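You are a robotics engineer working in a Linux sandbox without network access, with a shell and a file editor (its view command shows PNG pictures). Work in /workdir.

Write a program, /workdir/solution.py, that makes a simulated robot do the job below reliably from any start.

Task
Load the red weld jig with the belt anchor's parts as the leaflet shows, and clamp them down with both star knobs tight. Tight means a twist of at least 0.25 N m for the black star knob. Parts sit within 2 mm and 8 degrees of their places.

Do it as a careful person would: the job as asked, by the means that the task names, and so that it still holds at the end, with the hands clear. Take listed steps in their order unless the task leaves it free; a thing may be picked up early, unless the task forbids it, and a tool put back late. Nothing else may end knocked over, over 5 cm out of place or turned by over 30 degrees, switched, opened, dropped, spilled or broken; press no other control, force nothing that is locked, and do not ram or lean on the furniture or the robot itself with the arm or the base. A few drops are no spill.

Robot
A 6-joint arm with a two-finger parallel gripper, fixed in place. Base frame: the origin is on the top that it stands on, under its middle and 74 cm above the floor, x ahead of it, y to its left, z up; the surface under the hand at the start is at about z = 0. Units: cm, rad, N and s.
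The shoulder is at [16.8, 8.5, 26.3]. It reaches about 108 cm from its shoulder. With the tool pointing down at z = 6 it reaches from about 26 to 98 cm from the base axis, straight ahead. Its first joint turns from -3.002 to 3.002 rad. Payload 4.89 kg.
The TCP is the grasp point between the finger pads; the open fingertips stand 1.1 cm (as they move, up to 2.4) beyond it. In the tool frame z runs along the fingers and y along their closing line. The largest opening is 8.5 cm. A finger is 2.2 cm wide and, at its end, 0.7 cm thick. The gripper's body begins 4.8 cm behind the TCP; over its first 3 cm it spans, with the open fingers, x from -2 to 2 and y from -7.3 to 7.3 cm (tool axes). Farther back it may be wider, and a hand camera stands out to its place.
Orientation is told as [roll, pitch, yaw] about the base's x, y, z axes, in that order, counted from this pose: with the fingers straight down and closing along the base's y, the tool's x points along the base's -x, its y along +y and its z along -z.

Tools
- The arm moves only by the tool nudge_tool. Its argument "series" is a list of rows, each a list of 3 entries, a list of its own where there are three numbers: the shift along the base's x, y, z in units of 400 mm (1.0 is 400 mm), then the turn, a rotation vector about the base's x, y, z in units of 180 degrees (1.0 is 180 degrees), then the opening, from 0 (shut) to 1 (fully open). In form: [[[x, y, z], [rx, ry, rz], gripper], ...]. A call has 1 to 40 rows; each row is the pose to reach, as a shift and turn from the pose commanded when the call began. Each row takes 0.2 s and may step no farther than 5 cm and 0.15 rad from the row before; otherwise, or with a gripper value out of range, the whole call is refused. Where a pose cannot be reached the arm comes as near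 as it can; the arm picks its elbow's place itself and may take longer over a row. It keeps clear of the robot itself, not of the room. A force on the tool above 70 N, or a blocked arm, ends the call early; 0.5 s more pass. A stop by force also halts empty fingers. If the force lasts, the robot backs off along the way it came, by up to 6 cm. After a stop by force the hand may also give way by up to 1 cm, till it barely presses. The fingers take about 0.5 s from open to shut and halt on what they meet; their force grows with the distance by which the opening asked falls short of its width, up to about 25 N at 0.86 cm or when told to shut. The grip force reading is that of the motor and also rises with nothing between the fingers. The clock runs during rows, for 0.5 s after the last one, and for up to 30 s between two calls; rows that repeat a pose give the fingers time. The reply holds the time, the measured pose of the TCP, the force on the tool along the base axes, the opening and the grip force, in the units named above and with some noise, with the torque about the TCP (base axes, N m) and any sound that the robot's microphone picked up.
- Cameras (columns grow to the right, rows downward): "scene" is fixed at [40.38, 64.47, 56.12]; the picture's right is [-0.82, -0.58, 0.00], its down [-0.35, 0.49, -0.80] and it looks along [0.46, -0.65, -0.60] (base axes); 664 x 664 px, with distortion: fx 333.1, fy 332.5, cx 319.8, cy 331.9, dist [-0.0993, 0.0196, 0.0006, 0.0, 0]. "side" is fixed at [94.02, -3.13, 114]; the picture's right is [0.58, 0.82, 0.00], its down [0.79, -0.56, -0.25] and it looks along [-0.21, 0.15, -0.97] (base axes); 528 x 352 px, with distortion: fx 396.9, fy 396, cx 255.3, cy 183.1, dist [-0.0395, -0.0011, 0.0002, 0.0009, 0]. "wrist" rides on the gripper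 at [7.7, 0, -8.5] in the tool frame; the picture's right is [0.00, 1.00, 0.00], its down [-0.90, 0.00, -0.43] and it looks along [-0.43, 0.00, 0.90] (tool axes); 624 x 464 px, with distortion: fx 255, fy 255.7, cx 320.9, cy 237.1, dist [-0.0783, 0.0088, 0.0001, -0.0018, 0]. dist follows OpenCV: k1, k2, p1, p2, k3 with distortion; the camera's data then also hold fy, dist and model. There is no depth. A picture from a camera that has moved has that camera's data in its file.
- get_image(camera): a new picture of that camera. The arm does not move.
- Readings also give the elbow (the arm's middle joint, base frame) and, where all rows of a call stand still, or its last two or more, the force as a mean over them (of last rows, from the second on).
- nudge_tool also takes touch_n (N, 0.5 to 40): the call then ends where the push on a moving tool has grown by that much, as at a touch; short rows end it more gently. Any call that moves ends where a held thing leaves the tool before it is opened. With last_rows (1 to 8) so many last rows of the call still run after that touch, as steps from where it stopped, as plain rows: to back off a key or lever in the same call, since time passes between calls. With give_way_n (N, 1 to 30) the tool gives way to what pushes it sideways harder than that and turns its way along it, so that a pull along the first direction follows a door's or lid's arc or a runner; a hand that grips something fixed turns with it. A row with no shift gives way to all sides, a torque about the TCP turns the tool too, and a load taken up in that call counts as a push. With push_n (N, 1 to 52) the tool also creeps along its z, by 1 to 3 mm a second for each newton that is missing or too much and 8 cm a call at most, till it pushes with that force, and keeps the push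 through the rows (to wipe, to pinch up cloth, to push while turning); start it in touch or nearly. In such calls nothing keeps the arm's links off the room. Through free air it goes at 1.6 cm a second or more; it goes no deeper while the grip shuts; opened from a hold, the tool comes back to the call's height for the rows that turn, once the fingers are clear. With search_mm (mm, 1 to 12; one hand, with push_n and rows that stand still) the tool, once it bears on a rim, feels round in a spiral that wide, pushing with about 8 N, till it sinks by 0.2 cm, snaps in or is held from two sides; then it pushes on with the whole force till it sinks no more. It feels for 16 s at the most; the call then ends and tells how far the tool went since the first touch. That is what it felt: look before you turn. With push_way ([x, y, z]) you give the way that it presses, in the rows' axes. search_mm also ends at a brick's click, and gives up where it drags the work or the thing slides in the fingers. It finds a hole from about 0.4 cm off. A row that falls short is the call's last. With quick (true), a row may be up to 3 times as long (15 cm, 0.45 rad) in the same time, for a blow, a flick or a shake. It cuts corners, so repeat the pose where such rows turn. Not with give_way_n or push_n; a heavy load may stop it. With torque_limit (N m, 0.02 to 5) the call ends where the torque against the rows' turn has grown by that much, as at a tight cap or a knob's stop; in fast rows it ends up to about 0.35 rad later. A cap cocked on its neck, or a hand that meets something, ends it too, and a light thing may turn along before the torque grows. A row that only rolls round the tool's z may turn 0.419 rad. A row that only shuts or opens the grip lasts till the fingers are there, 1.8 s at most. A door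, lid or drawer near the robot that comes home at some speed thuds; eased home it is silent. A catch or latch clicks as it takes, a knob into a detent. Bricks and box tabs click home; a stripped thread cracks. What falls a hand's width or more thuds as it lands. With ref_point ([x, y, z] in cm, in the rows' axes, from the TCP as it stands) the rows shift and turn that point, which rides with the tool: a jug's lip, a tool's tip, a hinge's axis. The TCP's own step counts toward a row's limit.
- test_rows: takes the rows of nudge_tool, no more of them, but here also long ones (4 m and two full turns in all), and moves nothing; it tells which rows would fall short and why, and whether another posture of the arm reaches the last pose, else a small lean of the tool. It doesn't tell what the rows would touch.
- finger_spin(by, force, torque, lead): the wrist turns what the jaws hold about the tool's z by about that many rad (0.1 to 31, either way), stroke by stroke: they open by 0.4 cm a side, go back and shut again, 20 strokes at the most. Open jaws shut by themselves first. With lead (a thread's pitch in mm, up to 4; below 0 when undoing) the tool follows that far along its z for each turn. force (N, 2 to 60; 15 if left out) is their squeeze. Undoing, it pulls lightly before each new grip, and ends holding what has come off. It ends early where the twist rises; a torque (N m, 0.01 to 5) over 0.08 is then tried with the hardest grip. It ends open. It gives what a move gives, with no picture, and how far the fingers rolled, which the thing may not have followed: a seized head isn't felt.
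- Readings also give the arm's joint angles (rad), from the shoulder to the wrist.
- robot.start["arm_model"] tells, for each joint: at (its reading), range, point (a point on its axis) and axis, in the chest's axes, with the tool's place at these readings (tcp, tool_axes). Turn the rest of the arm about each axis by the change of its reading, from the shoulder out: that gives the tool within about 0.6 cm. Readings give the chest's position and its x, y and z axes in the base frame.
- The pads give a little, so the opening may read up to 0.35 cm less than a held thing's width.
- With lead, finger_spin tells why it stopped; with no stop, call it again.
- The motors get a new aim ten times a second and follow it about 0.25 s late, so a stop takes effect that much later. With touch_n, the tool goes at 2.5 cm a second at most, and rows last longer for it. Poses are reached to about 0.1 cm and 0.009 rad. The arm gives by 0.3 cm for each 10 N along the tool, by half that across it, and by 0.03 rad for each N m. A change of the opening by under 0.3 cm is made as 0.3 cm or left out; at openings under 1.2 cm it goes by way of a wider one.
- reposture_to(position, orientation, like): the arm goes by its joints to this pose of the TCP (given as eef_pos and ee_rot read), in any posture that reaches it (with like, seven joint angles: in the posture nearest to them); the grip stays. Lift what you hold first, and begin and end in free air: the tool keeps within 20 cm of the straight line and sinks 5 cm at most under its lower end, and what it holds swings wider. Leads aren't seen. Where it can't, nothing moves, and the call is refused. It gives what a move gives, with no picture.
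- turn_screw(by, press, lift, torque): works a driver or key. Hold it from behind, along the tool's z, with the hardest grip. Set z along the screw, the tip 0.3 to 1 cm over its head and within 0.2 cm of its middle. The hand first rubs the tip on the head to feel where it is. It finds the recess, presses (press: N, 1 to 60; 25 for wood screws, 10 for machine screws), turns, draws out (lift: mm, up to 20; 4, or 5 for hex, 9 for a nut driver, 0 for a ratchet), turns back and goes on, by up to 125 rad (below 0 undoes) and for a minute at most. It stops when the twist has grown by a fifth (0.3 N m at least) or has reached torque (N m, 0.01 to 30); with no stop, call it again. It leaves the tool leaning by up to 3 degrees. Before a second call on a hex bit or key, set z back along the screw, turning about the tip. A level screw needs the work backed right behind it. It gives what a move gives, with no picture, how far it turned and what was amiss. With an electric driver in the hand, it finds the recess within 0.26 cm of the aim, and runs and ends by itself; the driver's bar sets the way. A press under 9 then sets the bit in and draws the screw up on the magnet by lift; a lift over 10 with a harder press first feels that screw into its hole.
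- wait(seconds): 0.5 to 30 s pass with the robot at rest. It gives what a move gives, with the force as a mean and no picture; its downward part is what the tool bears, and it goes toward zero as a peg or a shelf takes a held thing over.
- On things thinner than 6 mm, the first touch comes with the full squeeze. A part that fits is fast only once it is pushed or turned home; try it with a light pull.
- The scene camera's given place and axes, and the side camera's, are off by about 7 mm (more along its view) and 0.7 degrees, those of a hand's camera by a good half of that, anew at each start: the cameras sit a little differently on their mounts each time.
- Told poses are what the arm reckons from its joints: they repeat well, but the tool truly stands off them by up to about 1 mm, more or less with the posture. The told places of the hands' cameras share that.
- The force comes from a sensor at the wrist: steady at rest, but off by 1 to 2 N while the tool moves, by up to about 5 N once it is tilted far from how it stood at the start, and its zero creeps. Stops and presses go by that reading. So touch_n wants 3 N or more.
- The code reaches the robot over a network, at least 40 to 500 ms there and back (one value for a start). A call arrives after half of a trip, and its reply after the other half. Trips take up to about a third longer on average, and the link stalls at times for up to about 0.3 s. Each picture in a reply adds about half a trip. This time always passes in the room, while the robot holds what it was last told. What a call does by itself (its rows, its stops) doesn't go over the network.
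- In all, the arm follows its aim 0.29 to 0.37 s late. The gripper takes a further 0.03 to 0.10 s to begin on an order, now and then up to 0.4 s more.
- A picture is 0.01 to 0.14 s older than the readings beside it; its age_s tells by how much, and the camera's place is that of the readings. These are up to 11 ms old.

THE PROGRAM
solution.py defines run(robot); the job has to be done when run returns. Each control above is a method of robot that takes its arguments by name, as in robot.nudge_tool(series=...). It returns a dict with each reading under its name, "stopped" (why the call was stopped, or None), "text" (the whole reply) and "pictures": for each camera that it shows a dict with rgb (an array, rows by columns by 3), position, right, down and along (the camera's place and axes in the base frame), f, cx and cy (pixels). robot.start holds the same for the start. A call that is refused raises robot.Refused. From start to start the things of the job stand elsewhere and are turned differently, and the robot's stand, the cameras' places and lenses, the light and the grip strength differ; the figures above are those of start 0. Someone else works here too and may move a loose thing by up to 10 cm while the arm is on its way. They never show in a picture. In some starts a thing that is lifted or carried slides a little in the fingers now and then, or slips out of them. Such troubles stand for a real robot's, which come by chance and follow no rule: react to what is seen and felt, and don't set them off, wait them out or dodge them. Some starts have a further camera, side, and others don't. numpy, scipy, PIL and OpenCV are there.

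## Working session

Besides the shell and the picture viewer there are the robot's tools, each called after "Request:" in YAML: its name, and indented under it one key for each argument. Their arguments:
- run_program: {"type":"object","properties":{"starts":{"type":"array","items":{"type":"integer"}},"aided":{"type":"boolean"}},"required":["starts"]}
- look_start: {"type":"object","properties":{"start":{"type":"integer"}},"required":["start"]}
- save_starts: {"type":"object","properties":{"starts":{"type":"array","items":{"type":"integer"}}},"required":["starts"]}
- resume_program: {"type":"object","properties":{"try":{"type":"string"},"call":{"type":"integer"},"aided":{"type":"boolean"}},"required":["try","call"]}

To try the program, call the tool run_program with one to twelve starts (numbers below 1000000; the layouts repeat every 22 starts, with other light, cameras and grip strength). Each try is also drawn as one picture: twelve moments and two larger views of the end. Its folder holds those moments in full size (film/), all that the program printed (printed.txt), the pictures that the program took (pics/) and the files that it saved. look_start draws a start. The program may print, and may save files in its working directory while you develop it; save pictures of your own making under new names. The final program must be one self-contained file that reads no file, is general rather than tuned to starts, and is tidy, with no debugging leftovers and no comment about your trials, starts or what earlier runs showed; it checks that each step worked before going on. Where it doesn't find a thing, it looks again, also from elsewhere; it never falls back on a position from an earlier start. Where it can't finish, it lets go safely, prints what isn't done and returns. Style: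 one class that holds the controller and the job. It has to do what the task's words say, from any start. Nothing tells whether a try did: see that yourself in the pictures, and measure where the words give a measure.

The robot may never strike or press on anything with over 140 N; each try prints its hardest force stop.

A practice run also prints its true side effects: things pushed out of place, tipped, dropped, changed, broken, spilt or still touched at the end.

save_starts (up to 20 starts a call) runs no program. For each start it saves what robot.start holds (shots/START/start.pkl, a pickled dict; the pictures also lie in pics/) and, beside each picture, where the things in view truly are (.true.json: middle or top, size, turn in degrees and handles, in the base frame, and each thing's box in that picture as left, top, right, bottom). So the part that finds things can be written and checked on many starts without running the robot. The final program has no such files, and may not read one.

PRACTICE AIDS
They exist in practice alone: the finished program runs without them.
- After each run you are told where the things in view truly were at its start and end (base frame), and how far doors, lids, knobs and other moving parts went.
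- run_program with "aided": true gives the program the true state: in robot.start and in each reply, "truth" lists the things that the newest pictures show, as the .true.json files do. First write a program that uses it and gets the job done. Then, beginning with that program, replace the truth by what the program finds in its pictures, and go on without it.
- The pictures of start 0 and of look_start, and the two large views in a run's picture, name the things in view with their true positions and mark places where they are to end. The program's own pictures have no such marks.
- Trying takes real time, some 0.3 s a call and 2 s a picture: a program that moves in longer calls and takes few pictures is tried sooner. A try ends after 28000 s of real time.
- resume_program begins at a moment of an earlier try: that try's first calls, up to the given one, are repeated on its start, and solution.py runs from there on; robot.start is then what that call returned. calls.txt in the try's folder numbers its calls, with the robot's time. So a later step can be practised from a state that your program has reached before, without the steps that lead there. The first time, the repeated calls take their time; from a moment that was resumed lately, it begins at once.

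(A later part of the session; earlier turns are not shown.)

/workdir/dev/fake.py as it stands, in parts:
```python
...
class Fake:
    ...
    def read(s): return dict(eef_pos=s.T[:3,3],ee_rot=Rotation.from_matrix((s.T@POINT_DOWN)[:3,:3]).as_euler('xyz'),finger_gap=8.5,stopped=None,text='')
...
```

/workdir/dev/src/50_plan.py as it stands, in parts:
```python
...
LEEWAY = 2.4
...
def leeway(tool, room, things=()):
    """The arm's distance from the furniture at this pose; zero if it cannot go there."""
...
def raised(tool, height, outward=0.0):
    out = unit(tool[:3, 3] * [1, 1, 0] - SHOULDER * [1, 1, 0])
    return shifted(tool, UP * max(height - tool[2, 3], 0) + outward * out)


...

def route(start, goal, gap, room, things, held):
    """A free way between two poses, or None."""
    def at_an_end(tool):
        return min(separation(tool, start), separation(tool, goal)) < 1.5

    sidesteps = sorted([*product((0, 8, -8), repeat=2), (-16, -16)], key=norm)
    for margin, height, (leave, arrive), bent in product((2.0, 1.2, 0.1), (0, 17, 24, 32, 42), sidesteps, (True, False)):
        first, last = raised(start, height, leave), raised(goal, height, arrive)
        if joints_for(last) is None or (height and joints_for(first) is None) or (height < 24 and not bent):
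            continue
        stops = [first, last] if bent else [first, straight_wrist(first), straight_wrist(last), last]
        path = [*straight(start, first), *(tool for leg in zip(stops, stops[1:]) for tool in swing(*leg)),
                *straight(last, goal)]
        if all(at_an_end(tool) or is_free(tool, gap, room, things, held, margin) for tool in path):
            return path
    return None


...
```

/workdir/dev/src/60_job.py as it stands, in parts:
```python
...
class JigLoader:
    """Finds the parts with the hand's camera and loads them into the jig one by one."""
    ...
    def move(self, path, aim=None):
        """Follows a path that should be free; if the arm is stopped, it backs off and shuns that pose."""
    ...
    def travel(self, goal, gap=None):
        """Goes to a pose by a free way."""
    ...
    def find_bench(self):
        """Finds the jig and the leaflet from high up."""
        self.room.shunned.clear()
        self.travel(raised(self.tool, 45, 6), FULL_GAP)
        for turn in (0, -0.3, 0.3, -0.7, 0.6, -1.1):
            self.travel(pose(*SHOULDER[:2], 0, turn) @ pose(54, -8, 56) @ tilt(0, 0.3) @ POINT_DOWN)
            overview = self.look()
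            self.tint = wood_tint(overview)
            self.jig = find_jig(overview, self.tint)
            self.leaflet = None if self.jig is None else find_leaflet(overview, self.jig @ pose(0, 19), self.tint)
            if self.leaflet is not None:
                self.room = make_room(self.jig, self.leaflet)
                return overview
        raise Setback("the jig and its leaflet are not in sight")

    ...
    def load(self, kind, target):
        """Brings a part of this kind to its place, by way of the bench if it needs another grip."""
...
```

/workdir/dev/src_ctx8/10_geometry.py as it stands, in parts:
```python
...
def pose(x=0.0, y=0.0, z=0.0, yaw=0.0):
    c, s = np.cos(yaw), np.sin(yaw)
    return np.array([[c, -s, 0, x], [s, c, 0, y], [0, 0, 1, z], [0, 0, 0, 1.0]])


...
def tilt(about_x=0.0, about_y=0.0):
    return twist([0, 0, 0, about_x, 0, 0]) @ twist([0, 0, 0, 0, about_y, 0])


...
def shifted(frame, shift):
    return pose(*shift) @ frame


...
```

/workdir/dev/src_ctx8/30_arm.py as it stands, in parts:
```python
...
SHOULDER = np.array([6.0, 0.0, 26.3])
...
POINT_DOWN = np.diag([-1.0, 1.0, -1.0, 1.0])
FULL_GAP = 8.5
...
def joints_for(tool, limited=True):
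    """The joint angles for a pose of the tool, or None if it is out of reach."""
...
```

```bash
cd /workdir/dev; cat > t54.py <<'E'
import pickle,glob,sys,time,numpy as np
exec(''.join(open(f).read()+'\n\n' for f in sorted(glob.glob('/workdir/dev/src/[0-6]*.py'))))
np.set_printoptions(precision=2,suppress=True,linewidth=200)
for f in sorted(glob.glob('/workdir/shots/*/start.pkl'),key=lambda f:int(f.split('/')[-2])):
    s=pickle.load(open(f,'rb')); j=JigLoader(Record(start=s)); T=j.tool
    r=route(T,raised(T,45,6),FULL_GAP,j.room,[],None)
    print(f.split('/')[-2],s['eef_pos'],s['ee_rot'],np.array(s['joint angles'] if 'joint angles' in s else s.get('joints')),joints_for(T,False),'lee %.1f'%leeway(T,j.room),r and len(r))
E
python3 t54.py | cut -c1-220
```

```text
0 [39.11, -20.26, 32.5] [0.004, 0.0, 0.0] [-0.9  -0.27  0.    2.11  1.84  1.57 -0.9 ] [-0.9  -0.27  2.11  1.84  1.57 -0.9 ] lee 11.7 6
1 [53.79, -6.22, 29.6] [0.0, 0.0, 0.0] [-0.41  0.    0.    1.96  1.96  1.57 -0.41] [-0.41  0.    1.96  1.96  1.57 -0.41] lee 10.7 7
2 [34.33, -32.62, 31.05] [0.0, 0.0, 0.0] [-1.17 -0.14  0.    2.05  1.91  1.57 -1.17] [-1.17 -0.14  2.05  1.91  1.57 -1.17] lee 11.7 6
3 [17.61, 34.6, 25.45] [0.0, -0.004, 0.002] [ 0.87 -0.27  0.    2.3   2.04  1.57  0.87] [ 0.87 -0.26  2.3   2.04  1.57  0.87] lee -0.9 None
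4 [62.09, -13.93, 34.06] [0.0, -0.002, -0.002] [-0.48  0.19  0.    1.63  1.82  1.57 -0.48] [-0.48  0.19  1.63  1.82  1.57 -0.48] lee 15.9 6
5 [41.61, -23.06, 28.38] [0.0, 0.0, 0.0] [-0.9  -0.13  0.    2.12  1.99  1.57 -0.9 ] [-0.9  -0.13  2.12  1.99  1.57 -0.9 ] lee 10.3 7
6 [41.88, -11.11, 34.5] [0.0, 0.0, 0.0] [-0.67 -0.32  0.    2.09  1.77  1.57 -0.67] [-0.67 -0.32  2.09  1.78  1.57 -0.67] lee 11.2 6
7 [30.81, 30.67, 32.6] [0.0, 0.002, -0.002] [ 0.55 -0.25  0.    2.1   1.84  1.57  0.55] [ 0.54 -0.25  2.1   1.84  1.57  0.55] lee 0.3 9
8 [26.58, -37.34, 28.07] [0.0, 0.0, 0.0] [-1.39 -0.12  0.    2.12  2.    1.57 -1.39] [-1.39 -0.12  2.12  2.    1.57 -1.39] lee 9.6 7
9 [26.1, -52.92, 28.26] [0.0, 0.0, 0.0] [-1.45  0.21  0.    1.76  1.97  1.57 -1.45] [-1.45  0.21  1.76  1.97  1.57 -1.45] lee 8.3 7
10 [52.38, -11.91, 30.18] [0.0, 0.0, -0.002] [-0.53 -0.01  0.    1.96  1.95  1.57 -0.53] [-0.53 -0.01  1.96  1.95  1.57 -0.53] lee 10.4 6
11 [54.34, 1.61, 30.43] [0.002, 0.002, 0.0] [-0.25 -0.    0.    1.94  1.94  1.57 -0.25] [-0.25 -0.    1.94  1.94  1.57 -0.25] lee 10.6 6
12 [43.47, -18.95, 32.5] [0.0, 0.0, 0.0] [-0.79 -0.18  0.    2.05  1.87  1.57 -0.8 ] [-0.79 -0.18  2.05  1.87  1.57 -0.79] lee 10.7 6
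13 [44.2, 10.85, 27.51] [0.0, 0.0, 0.002] [-0.07 -0.2   0.    2.19  2.    1.57 -0.07] [-0.07 -0.2   2.19  2.    1.57 -0.07] lee 5.0 7
14 [47.41, -9.2, 30.72] [0.0, 0.0, 0.0] [-0.54 -0.15  0.    2.08  1.92  1.57 -0.54] [-0.54 -0.16  2.07  1.92  1.57 -0.54] lee 8.6 6
15 [35.74, -46.11, 28.14] [0.0, 0.0, 0.0] [-1.24  0.17  0.    1.81  1.99  1.57 -1.24] [-1.24  0.17  1.81  1.99  1.57 -1.24] lee 10.1 7
16 [42.04, -17.1, 35.19] [0.002, 0.0, -0.002] [-0.79 -0.26  0.    2.04  1.78  1.57 -0.79] [-0.79 -0.26  2.03  1.78  1.57 -0.78] lee 11.1 5
17 [54.91, 19.5, 37.65] [0.0, 0.002, 0.0] [0.12 0.06 0.   1.69 1.75 1.57 0.12] [0.12 0.06 1.69 1.74 1.57 0.12] lee 13.0 5
18 [40.24, -18.27, 37.24] [-0.002, 0.0, 0.0] [-0.84 -0.29  0.    2.01  1.71  1.57 -0.84] [-0.84 -0.3   2.01  1.71  1.57 -0.84] lee 11.9 5
19 [43.6, 33.17, 28.94] [0.0, 0.0, 0.0] [0.45 0.06 0.   1.92 1.98 1.57 0.45] [0.45 0.06 1.92 1.98 1.57 0.45] lee 13.0 7
20 [47.09, 15.51, 33.74] [0.002, 0.0, 0.002] [ 0.05 -0.14  0.    1.98  1.84  1.57  0.05] [ 0.05 -0.14  1.98  1.84  1.57  0.05] lee 5.1 6
21 [16.69, -45.05, 29.98] [-0.002, 0.002, 0.0] [-1.63 -0.05  0.    2.    1.95  1.57 -1.63] [-1.63 -0.05  2.    1.95  1.57 -1.63] lee 6.2 7
22 [47.67, 14.64, 29.8] [0.0, 0.0, 0.0] [ 0.03 -0.1   0.    2.05  1.95  1.57  0.03] [ 0.03 -0.1   2.05  1.95  1.57  0.03] lee 6.6 7
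23 [46.2, 5.09, 32.49] [0.002, 0.002, 0.0] [-0.21 -0.22  0.    2.08  1.85  1.57 -0.21] [-0.21 -0.22  2.08  1.85  1.57 -0.21] lee 6.0 6
24 [46.86, 5.89, 35.53] [0.0, 0.0, 0.001] [-0.19 -0.22  0.    2.    1.78  1.57 -0.19] [-0.19 -0.22  2.    1.78  1.57 -0.19] lee 5.8 5
25 [62.6, 3.36, 29.22] [0.0, 0.002, 0.0] [-0.18  0.2   0.    1.74  1.95  1.57 -0.18] [-0.18  0.21  1.74  1.95  1.57 -0.18] lee 18.0 7
26 [57.18, 6.96, 37.97] [0.0, 0.0, 0.0] [-0.13  0.03  0.    1.71  1.74  1.57 -0.13] [-0.13  0.03  1.71  1.74  1.57 -0.13] lee 11.7 5
27 [24.84, -44.55, 34.16] [-0.003, 0.0, -0.003] [-1.45 -0.03  0.    1.87  1.84  1.57 -1.45] [-1.45 -0.03  1.87  1.84  1.57 -1.45] lee 9.2 6
28 [46.99, 5.98, 35.98] [0.002, 0.0, 0.0] [-0.19 -0.22  0.    1.99  1.76  1.57 -0.19] [-0.19 -0.22  1.99  1.77  1.57 -0.19] lee 5.8 5
29 [44.68, 25.09, 29.81] [0.0, 0.0, 0.0] [ 0.28 -0.05  0.    2.01  1.96  1.57  0.28] [ 0.28 -0.05  2.01  1.96  1.57  0.28] lee 8.5 7
30 [6.88, -45.49, 36.48] [0.0, 0.0, 0.0] [-1.85 -0.12  0.    1.89  1.77  1.57 -1.85] [-1.85 -0.12  1.89  1.77  1.57 -1.85] lee 3.6 5
31 [37.77, -39.83, 36.59] [-0.002, 0.0, 0.002] [-1.16  0.02  0.    1.76  1.78  1.57 -1.16] [-1.16  0.02  1.76  1.78  1.57 -1.17] lee 10.6 5
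32 [57.67, 14.83, 30.58] [0.0, 0.0, 0.0] [0.03 0.13 0.   1.8  1.93 1.57 0.03] [0.03 0.13 1.8  1.93 1.57 0.03] lee 15.6 6
33 [31.28, 37.93, 36.68] [0.0, 0.0, 0.002] [ 0.69 -0.12  0.    1.88  1.76  1.57  0.68] [ 0.68 -0.11  1.88  1.77  1.57  0.68] lee 6.0 5
34 [27.42, 47.79, 28.65] [0.0, 0.0, 0.0] [0.89 0.11 0.   1.87 1.98 1.57 0.89] [0.89 0.11 1.87 1.98 1.57 0.89] lee 12.4 7
35 [53.59, -27.21, 28.9] [0.0, -0.002, 0.0] [-0.77  0.16  0.    1.8   1.97  1.57 -0.77] [-0.77  0.17  1.8   1.97  1.57 -0.77] lee 13.4 7
36 [43.26, -44.93, 28.67] [0.0, 0.0, 0.0] [-1.11  0.25  0.    1.71  1.95  1.57 -1.11] [-1.11  0.25  1.7   1.95  1.57 -1.11] lee 11.3 7
37 [26.19, -51.43, 33.74] [0.0, 0.002, 0.0] [-1.44  0.14  0.    1.7   1.84  1.57 -1.44] [-1.44  0.14  1.7   1.84  1.57 -1.44] lee 9.1 6
38 [42.74, 34.32, 36.77] [0.0, 0.0, 0.0] [0.48 0.   0.   1.77 1.77 1.57 0.48] [0.48 0.   1.77 1.77 1.57 0.48] lee 10.7 5
39 [60.85, -15.26, 28.5] [0.0, 0.0, 0.0] [-0.51  0.22  0.    1.75  1.97  1.57 -0.51] [-0.51  0.22  1.75  1.97  1.57 -0.51] lee 16.3 7
40 [45.2, -1.78, 28.92] [0.0, 0.0, 0.0] [-0.39 -0.23  0.    2.18  1.95  1.57 -0.39] [-0.39 -0.22  2.18  1.95  1.57 -0.39] lee 7.7 7
41 [46.19, 40.29, 37.48] [0.0, 0.0, -0.002] [0.55 0.16 0.   1.58 1.74 1.57 0.55] [0.55 0.16 1.58 1.74 1.57 0.55] lee 16.5 5
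42 [42.21, 41.26, 36.33] [0.001, -0.002, 0.0] [0.6  0.11 0.   1.66 1.78 1.57 0.6 ] [0.6  0.11 1.66 1.78 1.57 0.6 ] lee 14.9 5
43 [42.45, -19.04, 28.94] [-0.002, 0.0, 0.0] [-0.81 -0.17  0.    2.14  1.97  1.57 -0.81] [-0.81 -0.17  2.14  1.97  1.57 -0.81] lee 10.6 7
44 [48.82, 23.4, 37.17] [0.0, 0.0, 0.0] [ 0.22 -0.04  0.    1.8   1.76  1.57  0.22] [ 0.22 -0.04  1.8   1.76  1.57  0.22] lee 9.1 5
45 [47.57, -21.09, 37.01] [-0.004, -0.002, 0.002] [-0.76 -0.09  0.    1.85  1.76  1.57 -0.76] [-0.76 -0.09  1.85  1.77  1.57 -0.76] lee 9.1 5
46 [40.71, -30.16, 37.11] [-0.002, 0.0, 0.0] [-1.01 -0.11  0.    1.86  1.76  1.57 -1.01] [-1.01 -0.11  1.86  1.76  1.57 -1.01] lee 10.3 5
47 [42.79, 9.14, 30.63] [0.002, 0.0, 0.002] [-0.12 -0.28  0.    2.17  1.89  1.57 -0.12] [-0.12 -0.28  2.17  1.89  1.57 -0.12] lee 4.5 6
48 [50.28, 9.14, 31.79] [-0.002, 0.002, 0.0] [-0.1  -0.09  0.    1.99  1.9   1.57 -0.1 ] [-0.1  -0.09  1.99  1.9   1.57 -0.1 ] lee 7.2 6
49 [52.39, 18.83, 31.88] [0.0, 0.0, 0.0] [0.12 0.03 0.   1.87 1.9  1.57 0.12] [0.11 0.03 1.87 1.9  1.57 0.11] lee 11.8 6
50 [35.48, 38.08, 36.32] [0.0, 0.0, 0.0] [ 0.63 -0.05  0.    1.83  1.78  1.57  0.63] [ 0.63 -0.05  1.83  1.78  1.57  0.63] lee 8.7 5
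51 [41.83, 38.12, 33.5] [0.0, 0.002, 0.0] [0.56 0.07 0.   1.78 1.85 1.57 0.56] [0.56 0.07 1.78 1.85 1.57 0.56] lee 13.5 6
52 [24.53, -59.59, 28.19] [0.002, 0.0, 0.002] [-1.49  0.34  0.    1.59  1.93  1.57 -1.49] [-1.49  0.34  1.59  1.93  1.57 -1.49] lee 6.3 7
53 [54.22, 14.65, 32.42] [0.0, 0.0, 0.0] [0.03 0.03 0.   1.86 1.89 1.57 0.03] [0.03 0.03 1.85 1.89 1.57 0.03] lee 11.9 6
54 [46.37, 22.31, 32.1] [0.0, 0.0, 0.002] [ 0.21 -0.07  0.    1.96  1.89  1.57  0.21] [ 0.21 -0.07  1.96  1.89  1.57  0.21] lee 7.7 6
55 [52.85, -20.72, 36.26] [0.0, 0.0, 0.0] [-0.68  0.03  0.    1.76  1.78  1.57 -0.68] [-0.68  0.03  1.76  1.78  1.57 -0.68] lee 11.2 5
56 [49.79, 25.73, 27.44] [0.0, 0.0, 0.0] [0.26 0.09 0.   1.93 2.02 1.57 0.26] [0.26 0.09 1.93 2.02 1.57 0.26] lee 14.3 7
57 [60.86, 12.04, 32.12] [-0.002, -0.001, -0.003] [-0.02  0.17  0.    1.71  1.88  1.57 -0.02] [-0.02  0.17  1.71  1.88  1.57 -0.02] lee 17.2 6
58 [56.24, 27.58, 37.5] [0.002, 0.0, -0.002] [0.27 0.17 0.   1.57 1.74 1.57 0.27] [0.27 0.17 1.57 1.74 1.57 0.27] lee 17.7 5
59 [27.73, -34.39, 33.9] [0.0, 0.0, -0.002] [-1.34 -0.23  0.    2.05  1.82  1.57 -1.34] [-1.34 -0.23  2.05  1.82  1.57 -1.34] lee 10.1 6
60 [42.14, 10.34, 33.32] [0.0, 0.0, -0.002] [-0.09 -0.31  0.    2.12  1.81  1.57 -0.09] [-0.09 -0.31  2.12  1.81  1.57 -0.08] lee 3.8 7
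61 [57.05, 27.5, 29.12] [0.0, 0.0, 0.0] [0.26 0.24 0.   1.71 1.95 1.57 0.26] [0.26 0.24 1.71 1.94 1.57 0.26] lee 19.4 7
62 [33.76, -28.27, 29.02] [0.0, 0.0, 0.0] [-1.14 -0.22  0.    2.17  1.95  1.57 -1.14] [-1.14 -0.21  2.17  1.95  1.57 -1.14] lee 12.4 7
63 [54.93, -6.48, 29.19] [-0.002, 0.0, 0.002] [-0.41  0.04  0.    1.94  1.98  1.57 -0.41] [-0.41  0.03  1.94  1.98  1.57 -0.41] lee 11.7 7
74 [-2.37, -55.91, 32.98] [0.0, 0.002, 0.002] [-1.96  0.17  0.    1.68  1.85  1.57 -1.96] [-1.96  0.17  1.68  1.86  1.57 -1.96] lee 1.6 None
```

View /workdir/runs/038_start74/pics/000_scene.png

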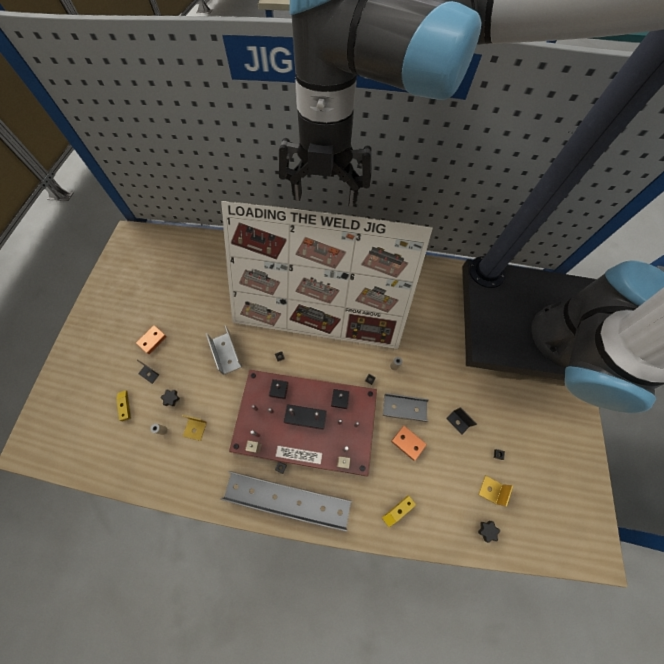

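```bash
cd /workdir/dev; python3 - <<'E'
p='src/50_plan.py'; s=open(p).read()
s=s.replace('''def route(start''','''def way_up(start, room):
    """Poses that rise above all things and draw the arm away from furniture that it stands near."""
    path = [start]
    while path[-1][2, 3] < 48:
        steps = [shifted(path[-1], [*aside, 1.5]) for aside in sorted(product((0, -1.5, 1.5), repeat=2), key=norm)]
        path.append(max(steps, key=lambda tool: min(leeway(tool, room) or -np.inf, LEEWAY + 3)))
    return path


def route(start''',1)
open(p,'w').write(s)
p='src/60_job.py'; s=open(p).read()
s=s.replace("        self.travel(raised(self.tool, 45, 6), FULL_GAP)\n","        self.move(way_up(self.tool, self.room))\n")
open(p,'w').write(s)
E
cat > t54.py <<'E'
import pickle,glob,sys,time,numpy as np
exec(''.join(open(f).read()+'\n\n' for f in sorted(glob.glob('/workdir/dev/src/[0-6]*.py'))))
np.set_printoptions(precision=1,suppress=True,linewidth=200)
n=0
for f in sorted(glob.glob('/workdir/shots/*/start.pkl'),key=lambda f:int(f.split('/')[-2])):
    s=pickle.load(open(f,'rb')); j=JigLoader(Record(start=s)); T=j.tool; p=way_up(T,j.room); n+=1
    r=[route(p[-1],pose(*SHOULDER[:2], 0, turn) @ pose(54, -8, 56) @ tilt(0, 0.3) @ POINT_DOWN,FULL_GAP,j.room,[],None) for turn in (0,)]
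    if leeway(T,j.room)<4 or not all(r): print(f.split('/')[-2],s['eef_pos'],np.array([leeway(t,j.room) for t in p]),(p[-1]-T)[:3,3],[x and len(x) for x in r])
print(n)
E
python3 t54.py
```

```text
3 [17.61, 34.6, 25.45] [-0.9  0.5  2.1  3.7  4.9  5.7  6.6  6.2  5.9  5.7  5.5  6.6  6.6  6.6  6.6  6.7  6.9] [ 6.  10.5 24. ] [20]
7 [30.81, 30.67, 32.6] [0.3 2.2 4.1 6.  5.8 5.6 5.5 6.6 6.6 6.6 6.7 6.9] [ 4.5  6.  16.5] [16]
30 [6.88, -45.49, 36.48] [3.6 4.2 4.9 5.5 5.4 5.4 5.5 5.5 5.5] [ 4.5 -4.5 12. ] [20]
60 [42.14, 10.34, 33.32] [3.8 4.4 5.1 5.4 5.8 5.8 5.8 5.8 5.8 5.8 5.8] [ 3. -6. 15.] [8]
74 [-2.37, -55.91, 32.98] [1.6 2.2 2.9 3.4 3.8 4.2 4.6 5.  5.4 5.5 5.5 5.8] [13.5 -3.  16.5] [21]
65
```

Request:
save_starts:
  starts: [1008,1030,1052,1074,1096,1118,1140,1162,1021,1043,1065,1087,998,1020,1042,1064,1086,1108,1130,1152]

```text
shots/1008: start.pkl, pics/000_scene.true.json, pics/000_wrist.true.json, pics/000_side.true.json
shots/1030: start.pkl, pics/000_scene.true.json, pics/000_wrist.true.json, pics/000_side.true.json
shots/1052: start.pkl, pics/000_scene.true.json, pics/000_wrist.true.json, pics/000_side.true.json
shots/1074: start.pkl, pics/000_scene.true.json, pics/000_wrist.true.json, pics/000_side.true.json
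shots/1096: start.pkl, pics/000_scene.true.json, pics/000_wrist.true.json, pics/000_side.true.json
shots/1118: start.pkl, pics/000_scene.true.json, pics/000_wrist.true.json, pics/000_side.true.json
shots/1140: start.pkl, pics/000_scene.true.json, pics/000_wrist.true.json, pics/000_side.true.json
shots/1162: start.pkl, pics/000_scene.true.json, pics/000_wrist.true.json, pics/000_side.true.json
shots/1021: start.pkl, pics/000_scene.true.json, pics/000_wrist.true.json, pics/000_side.true.json
shots/1043: start.pkl, pics/000_scene.true.json, pics/000_wrist.true.json, pics/000_side.true.json
shots/1065: start.pkl, pics/000_scene.true.json, pics/000_wrist.true.json, pics/000_side.true.json
shots/1087: start.pkl, pics/000_scene.true.json, pics/000_wrist.true.json, pics/000_side.true.json
shots/998: start.pkl, pics/000_scene.true.json, pics/000_wrist.true.json, pics/000_side.true.json
shots/1020: start.pkl, pics/000_scene.true.json, pics/000_wrist.true.json, pics/000_side.true.json
shots/1042: start.pkl, pics/000_scene.true.json, pics/000_wrist.true.json, pics/000_side.true.json
shots/1064: start.pkl, pics/000_scene.true.json, pics/000_wrist.true.json, pics/000_side.true.json
shots/1086: start.pkl, pics/000_scene.true.json, pics/000_wrist.true.json, pics/000_side.true.json
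shots/1108: start.pkl, pics/000_scene.true.json, pics/000_wrist.true.json, pics/000_side.true.json
shots/1130: start.pkl, pics/000_scene.true.json, pics/000_wrist.true.json, pics/000_side.true.json
shots/1152: start.pkl, pics/000_scene.true.json, pics/000_wrist.true.json, pics/000_side.true.json
```

```bash
cd /workdir/dev && export OMP_NUM_THREADS=1 OPENBLAS_NUM_THREADS=1 && cat t54.py && ls ../shots | wc -l && time python3 t54.py 2>&1 | tail -40
```

```text
import pickle,glob,sys,time,numpy as np
exec(''.join(open(f).read()+'\n\n' for f in sorted(glob.glob('/workdir/dev/src/[0-6]*.py'))))
np.set_printoptions(precision=1,suppress=True,linewidth=200)
n=0
for f in sorted(glob.glob('/workdir/shots/*/start.pkl'),key=lambda f:int(f.split('/')[-2])):
    s=pickle.load(open(f,'rb')); j=JigLoader(Record(start=s)); T=j.tool; p=way_up(T,j.room); n+=1
    r=[route(p[-1],pose(*SHOULDER[:2], 0, turn) @ pose(54, -8, 56) @ tilt(0, 0.3) @ POINT_DOWN,FULL_GAP,j.room,[],None) for turn in (0,)]
    if leeway(T,j.room)<4 or not all(r): print(f.split('/')[-2],s['eef_pos'],np.array([leeway(t,j.room) for t in p]),(p[-1]-T)[:3,3],[x and len(x) for x in r])
print(n)
85
3 [17.61, 34.6, 25.45] [-0.9  0.5  2.1  3.7  4.9  5.7  6.6  6.2  5.9  5.7  5.5  6.6  6.6  6.6  6.6  6.7  6.9] [ 6.  10.5 24. ] [20]
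7 [30.81, 30.67, 32.6] [0.3 2.2 4.1 6.  5.8 5.6 5.5 6.6 6.6 6.6 6.7 6.9] [ 4.5  6.  16.5] [16]
30 [6.88, -45.49, 36.48] [3.6 4.2 4.9 5.5 5.4 5.4 5.5 5.5 5.5] [ 4.5 -4.5 12. ] [20]
60 [42.14, 10.34, 33.32] [3.8 4.4 5.1 5.4 5.8 5.8 5.8 5.8 5.8 5.8 5.8] [ 3. -6. 15.] [8]
74 [-2.37, -55.91, 32.98] [1.6 2.2 2.9 3.4 3.8 4.2 4.6 5.  5.4 5.5 5.5 5.8] [13.5 -3.  16.5] [21]
998 [-3.25, -55.93, 29.86] [1.2 1.9 2.6 3.1 3.6 4.  4.4 4.8 5.2 5.5 5.5 5.4 5.5 5.5] [13.5 -3.  19.5] [21]
1096 [41.18, 16.65, 36.95] [2.  2.7 3.4 4.2 4.8 5.4 5.5 5.5 5.5] [ 7.5 -7.5 12. ] [8]
1108 [-3.38, -55.92, 29.59] [1.2 1.9 2.5 3.1 3.5 4.  4.4 4.8 5.2 5.5 5.5 5.4 5.5 5.5] [13.5 -3.  19.5] [22]
85
real	0m3.345s
user	0m3.211s
sys	0m0.074s
```

```bash
cd /workdir/dev && wc -l src/*.py && cat build.sh && cat src/00_head.py src/10_geometry.py
```

```text
    13 src/00_head.py
   151 src/10_geometry.py
   181 src/20_models.py
    89 src/30_arm.py
   204 src/40_vision.py
   267 src/45_detect.py
   101 src/47_fallen.py
   396 src/50_plan.py
   539 src/60_job.py
   114 src/90_debug.py
  2055 total
#!/bin/bash
# build.sh [resume pickle]
cd /workdir/dev
(for f in src/[0-6]*.py; do cat $f; echo; echo; done; echo "RESUME = '$1'"; cat src/90_debug.py) > ../solution.py
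python3 -m py_compile ../solution.py
"""Loads the red weld jig with the belt anchor's parts and clamps them down with the star knobs."""
from contextlib import suppress
from functools import lru_cache
from itertools import compress, islice, product
from types import SimpleNamespace as Record

import cv2
import numpy as np
from numpy.linalg import inv, norm
from scipy.spatial.distance import cdist
from scipy.spatial.transform import Rotation

UP = np.array([0.0, 0.0, 1.0])
# ----------------------------------------------------------------------------------------------
# Poses and solids (cm, rad; a pose is a 4 x 4 matrix)
# ----------------------------------------------------------------------------------------------

def pose(x=0.0, y=0.0, z=0.0, yaw=0.0):
    c, s = np.cos(yaw), np.sin(yaw)
    return np.array([[c, -s, 0, x], [s, c, 0, y], [0, 0, 1, z], [0, 0, 0, 1.0]])


def twist(vector):
    """The pose with shift vector[:3] and rotation vector vector[3:]."""
    frame = np.eye(4)
    frame[:3, :3] = cv2.Rodrigues(np.array(vector[3:], float))[0]
    frame[:3, 3] = vector[:3]
    return frame


def tilt(about_x=0.0, about_y=0.0):
    return twist([0, 0, 0, about_x, 0, 0]) @ twist([0, 0, 0, 0, about_y, 0])


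def rotation_vector(frame):
    return Rotation.from_matrix(frame[:3, :3]).as_rotvec()


def apply(frame, points):
    return np.asarray(points, float) @ frame[:3, :3].T + frame[:3, 3]


def shifted(frame, shift):
    return pose(*shift) @ frame


def moved(frame, vector, pivot):
    """The pose turned about a pivot by vector[3:] and shifted by vector[:3]."""
    return shifted(twist(vector) @ shifted(frame, -pivot), pivot)


def yaw_of(frame):
    return np.arctan2(frame[1, 0], frame[0, 0])


def separation(one, other):
    """How far two poses are apart, a tenth of a radian counting as a centimetre."""
    return norm((one - other)[:3, 3]) + 7.1 * norm((one - other)[:3, :3])


def unit(vectors):
    return vectors / np.maximum(np.linalg.norm(vectors, axis=-1, keepdims=True), 1e-9)


def loft(first, second):
    """The convex solid between two like polygons: its corners, faces and edges."""
    n = len(first)
    corners = np.array([*first, *second], float)
    faces = [[i, (i + 1) % n, (i + 1) % n + n, i + n] for i in range(n)]
    faces += [list(range(n)), list(range(n, 2 * n))]
    planes = []
    for face in faces:
        ring = corners[face]
        normal = unit(np.cross(ring, np.roll(ring, -1, 0)).sum(0))
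        normal *= np.sign(normal @ (ring.mean(0) - corners.mean(0)))
        planes.append([*normal, -normal @ ring.mean(0)])
    edges = []
    for i in range(n):
        j = (i + 1) % n
        edges += [(i, j, i, n), (i + n, j + n, i, n + 1), (j, j + n, i, j)]
    return Record(corners=corners, faces=faces, planes=np.array(planes), edges=edges)


def prism(outline, z0, z1):
    return loft([(x, y, z0) for x, y in outline], [(x, y, z1) for x, y in outline])


def bar(profile, x0, x1):
    return loft([(x0, y, z) for y, z in profile], [(x1, y, z) for y, z in profile])


def box(x0, x1, y0, y1, z0, z1):
    return prism([(x0, y0), (x1, y0), (x1, y1), (x0, y1)], z0, z1)


def rod(x, y, radius, z0, z1, top_radius=None, sides=16):
    angles = np.arange(sides) * 2 * np.pi / sides
    return loft(*[[(x + r * np.cos(a), y + r * np.sin(a), z) for a in angles]
                  for r, z in ((radius, z0), (top_radius or radius, z1))])


def stack_planes(solids):
    """The solids' planes as one array; short lists are filled up by repeating."""
    most = max(len(solid.planes) for solid in solids)
    return np.array([np.resize(solid.planes, (most, 4)) for solid in solids])


def distance(planes, points):
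    """Signed distance (a lower bound) of each point from the nearest of the solids."""
    flat = planes.reshape(-1, 4)
    side = points @ flat[:, :3].T + flat[:, 3]
    return side.reshape(len(points), *planes.shape[:2]).max(2).min(1)


def hidden(planes, points, eye):
    """Which of the points one of the solids hides from the eye."""
    flat = planes.reshape(-1, 4).astype(np.float32)
    size = (len(points), *planes.shape[:2])
    start = (points.astype(np.float32) @ flat[:, :3].T + flat[:, 3]).reshape(size)
    end = (flat[:, :3] @ eye + flat[:, 3]).astype(np.float32).reshape(size[1:])
    with np.errstate(divide="ignore", invalid="ignore"):
        crossing = start / (start - end)
    enter = np.where(start > 0, np.where(end > 0, 2, crossing), 0).max(2)
    leave = np.where((start <= 0) & (end > 0), crossing, 1).min(2)
    return (enter < leave).any(1)


def shape(solids, holes=(), step=0.3):
    """A rigid body of solids with upright holes (x, y, radius, z0, z1), sampled along its edges."""
    planes = stack_planes(solids)
    rows = []
    for solid in solids:
        for i, j, left, right in solid.edges:
            a, b = solid.corners[i], solid.corners[j]
            count = int(np.linalg.norm(b - a) / step + 0.63)
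            rows += [(a + (b - a) * (k + 0.5) / count, unit(b - a), solid.planes[left, :3],
                      solid.planes[right, :3]) for k in range(count)]
    points, _, one, two = np.array(rows).transpose(1, 0, 2)
    bend = (one * two).sum(1, keepdims=True)
    over_one, over_two = unit(one * bend - two), unit(two * bend - one)
    buried = [distance(planes, points + 0.02 * way) < 0
              for way in (one + over_one, two + over_two, one + two)]
    seam = np.where(buried[2], buried[0] & buried[1], buried[0] | buried[1])
    rows = [row for row, drop in zip(rows, seam) if not drop]
    lifts = [unit(row[2] + row[3]) for row in rows]
    concave = (buried[2] & ~seam)[~seam]
    for k in np.nonzero(concave)[0]:
        point, tangent, one, two = rows[k]
        if distance(planes, (point + 0.02 * (one - two))[None])[0] < 0:
            one, two = two, one
        rows[k], lifts[k] = (point, tangent, one, one + 1e-3 * two), unit(one - two)
    sharp = [c or row[2] @ row[3] < 0.9 for row, c in zip(rows, concave)]
    edge_count = len(rows)
    for x, y, radius, z0, z1 in holes:
        for angle in np.arange(14) * np.pi / 7:
            out = np.array([np.cos(angle), np.sin(angle), 0])
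            for z, up in ((z1, UP), (z0, -UP)):
                rows.append((np.array([x, y, z]) + radius * out, np.cross(UP, out), up, -out))
                lifts.append(up)
                sharp.append(True)
    points, tangents, one, two = np.array(rows).transpose(1, 0, 2)
    return Record(solids=solids, holes=holes, planes=planes, points=points, tangents=tangents,
                  one=one, two=two, lifted=points + 0.03 * np.array(lifts), sharp=np.array(sharp),
                  rims=np.arange(len(rows)) >= edge_count, corners=np.vstack([solid.corners for solid in solids]))
```

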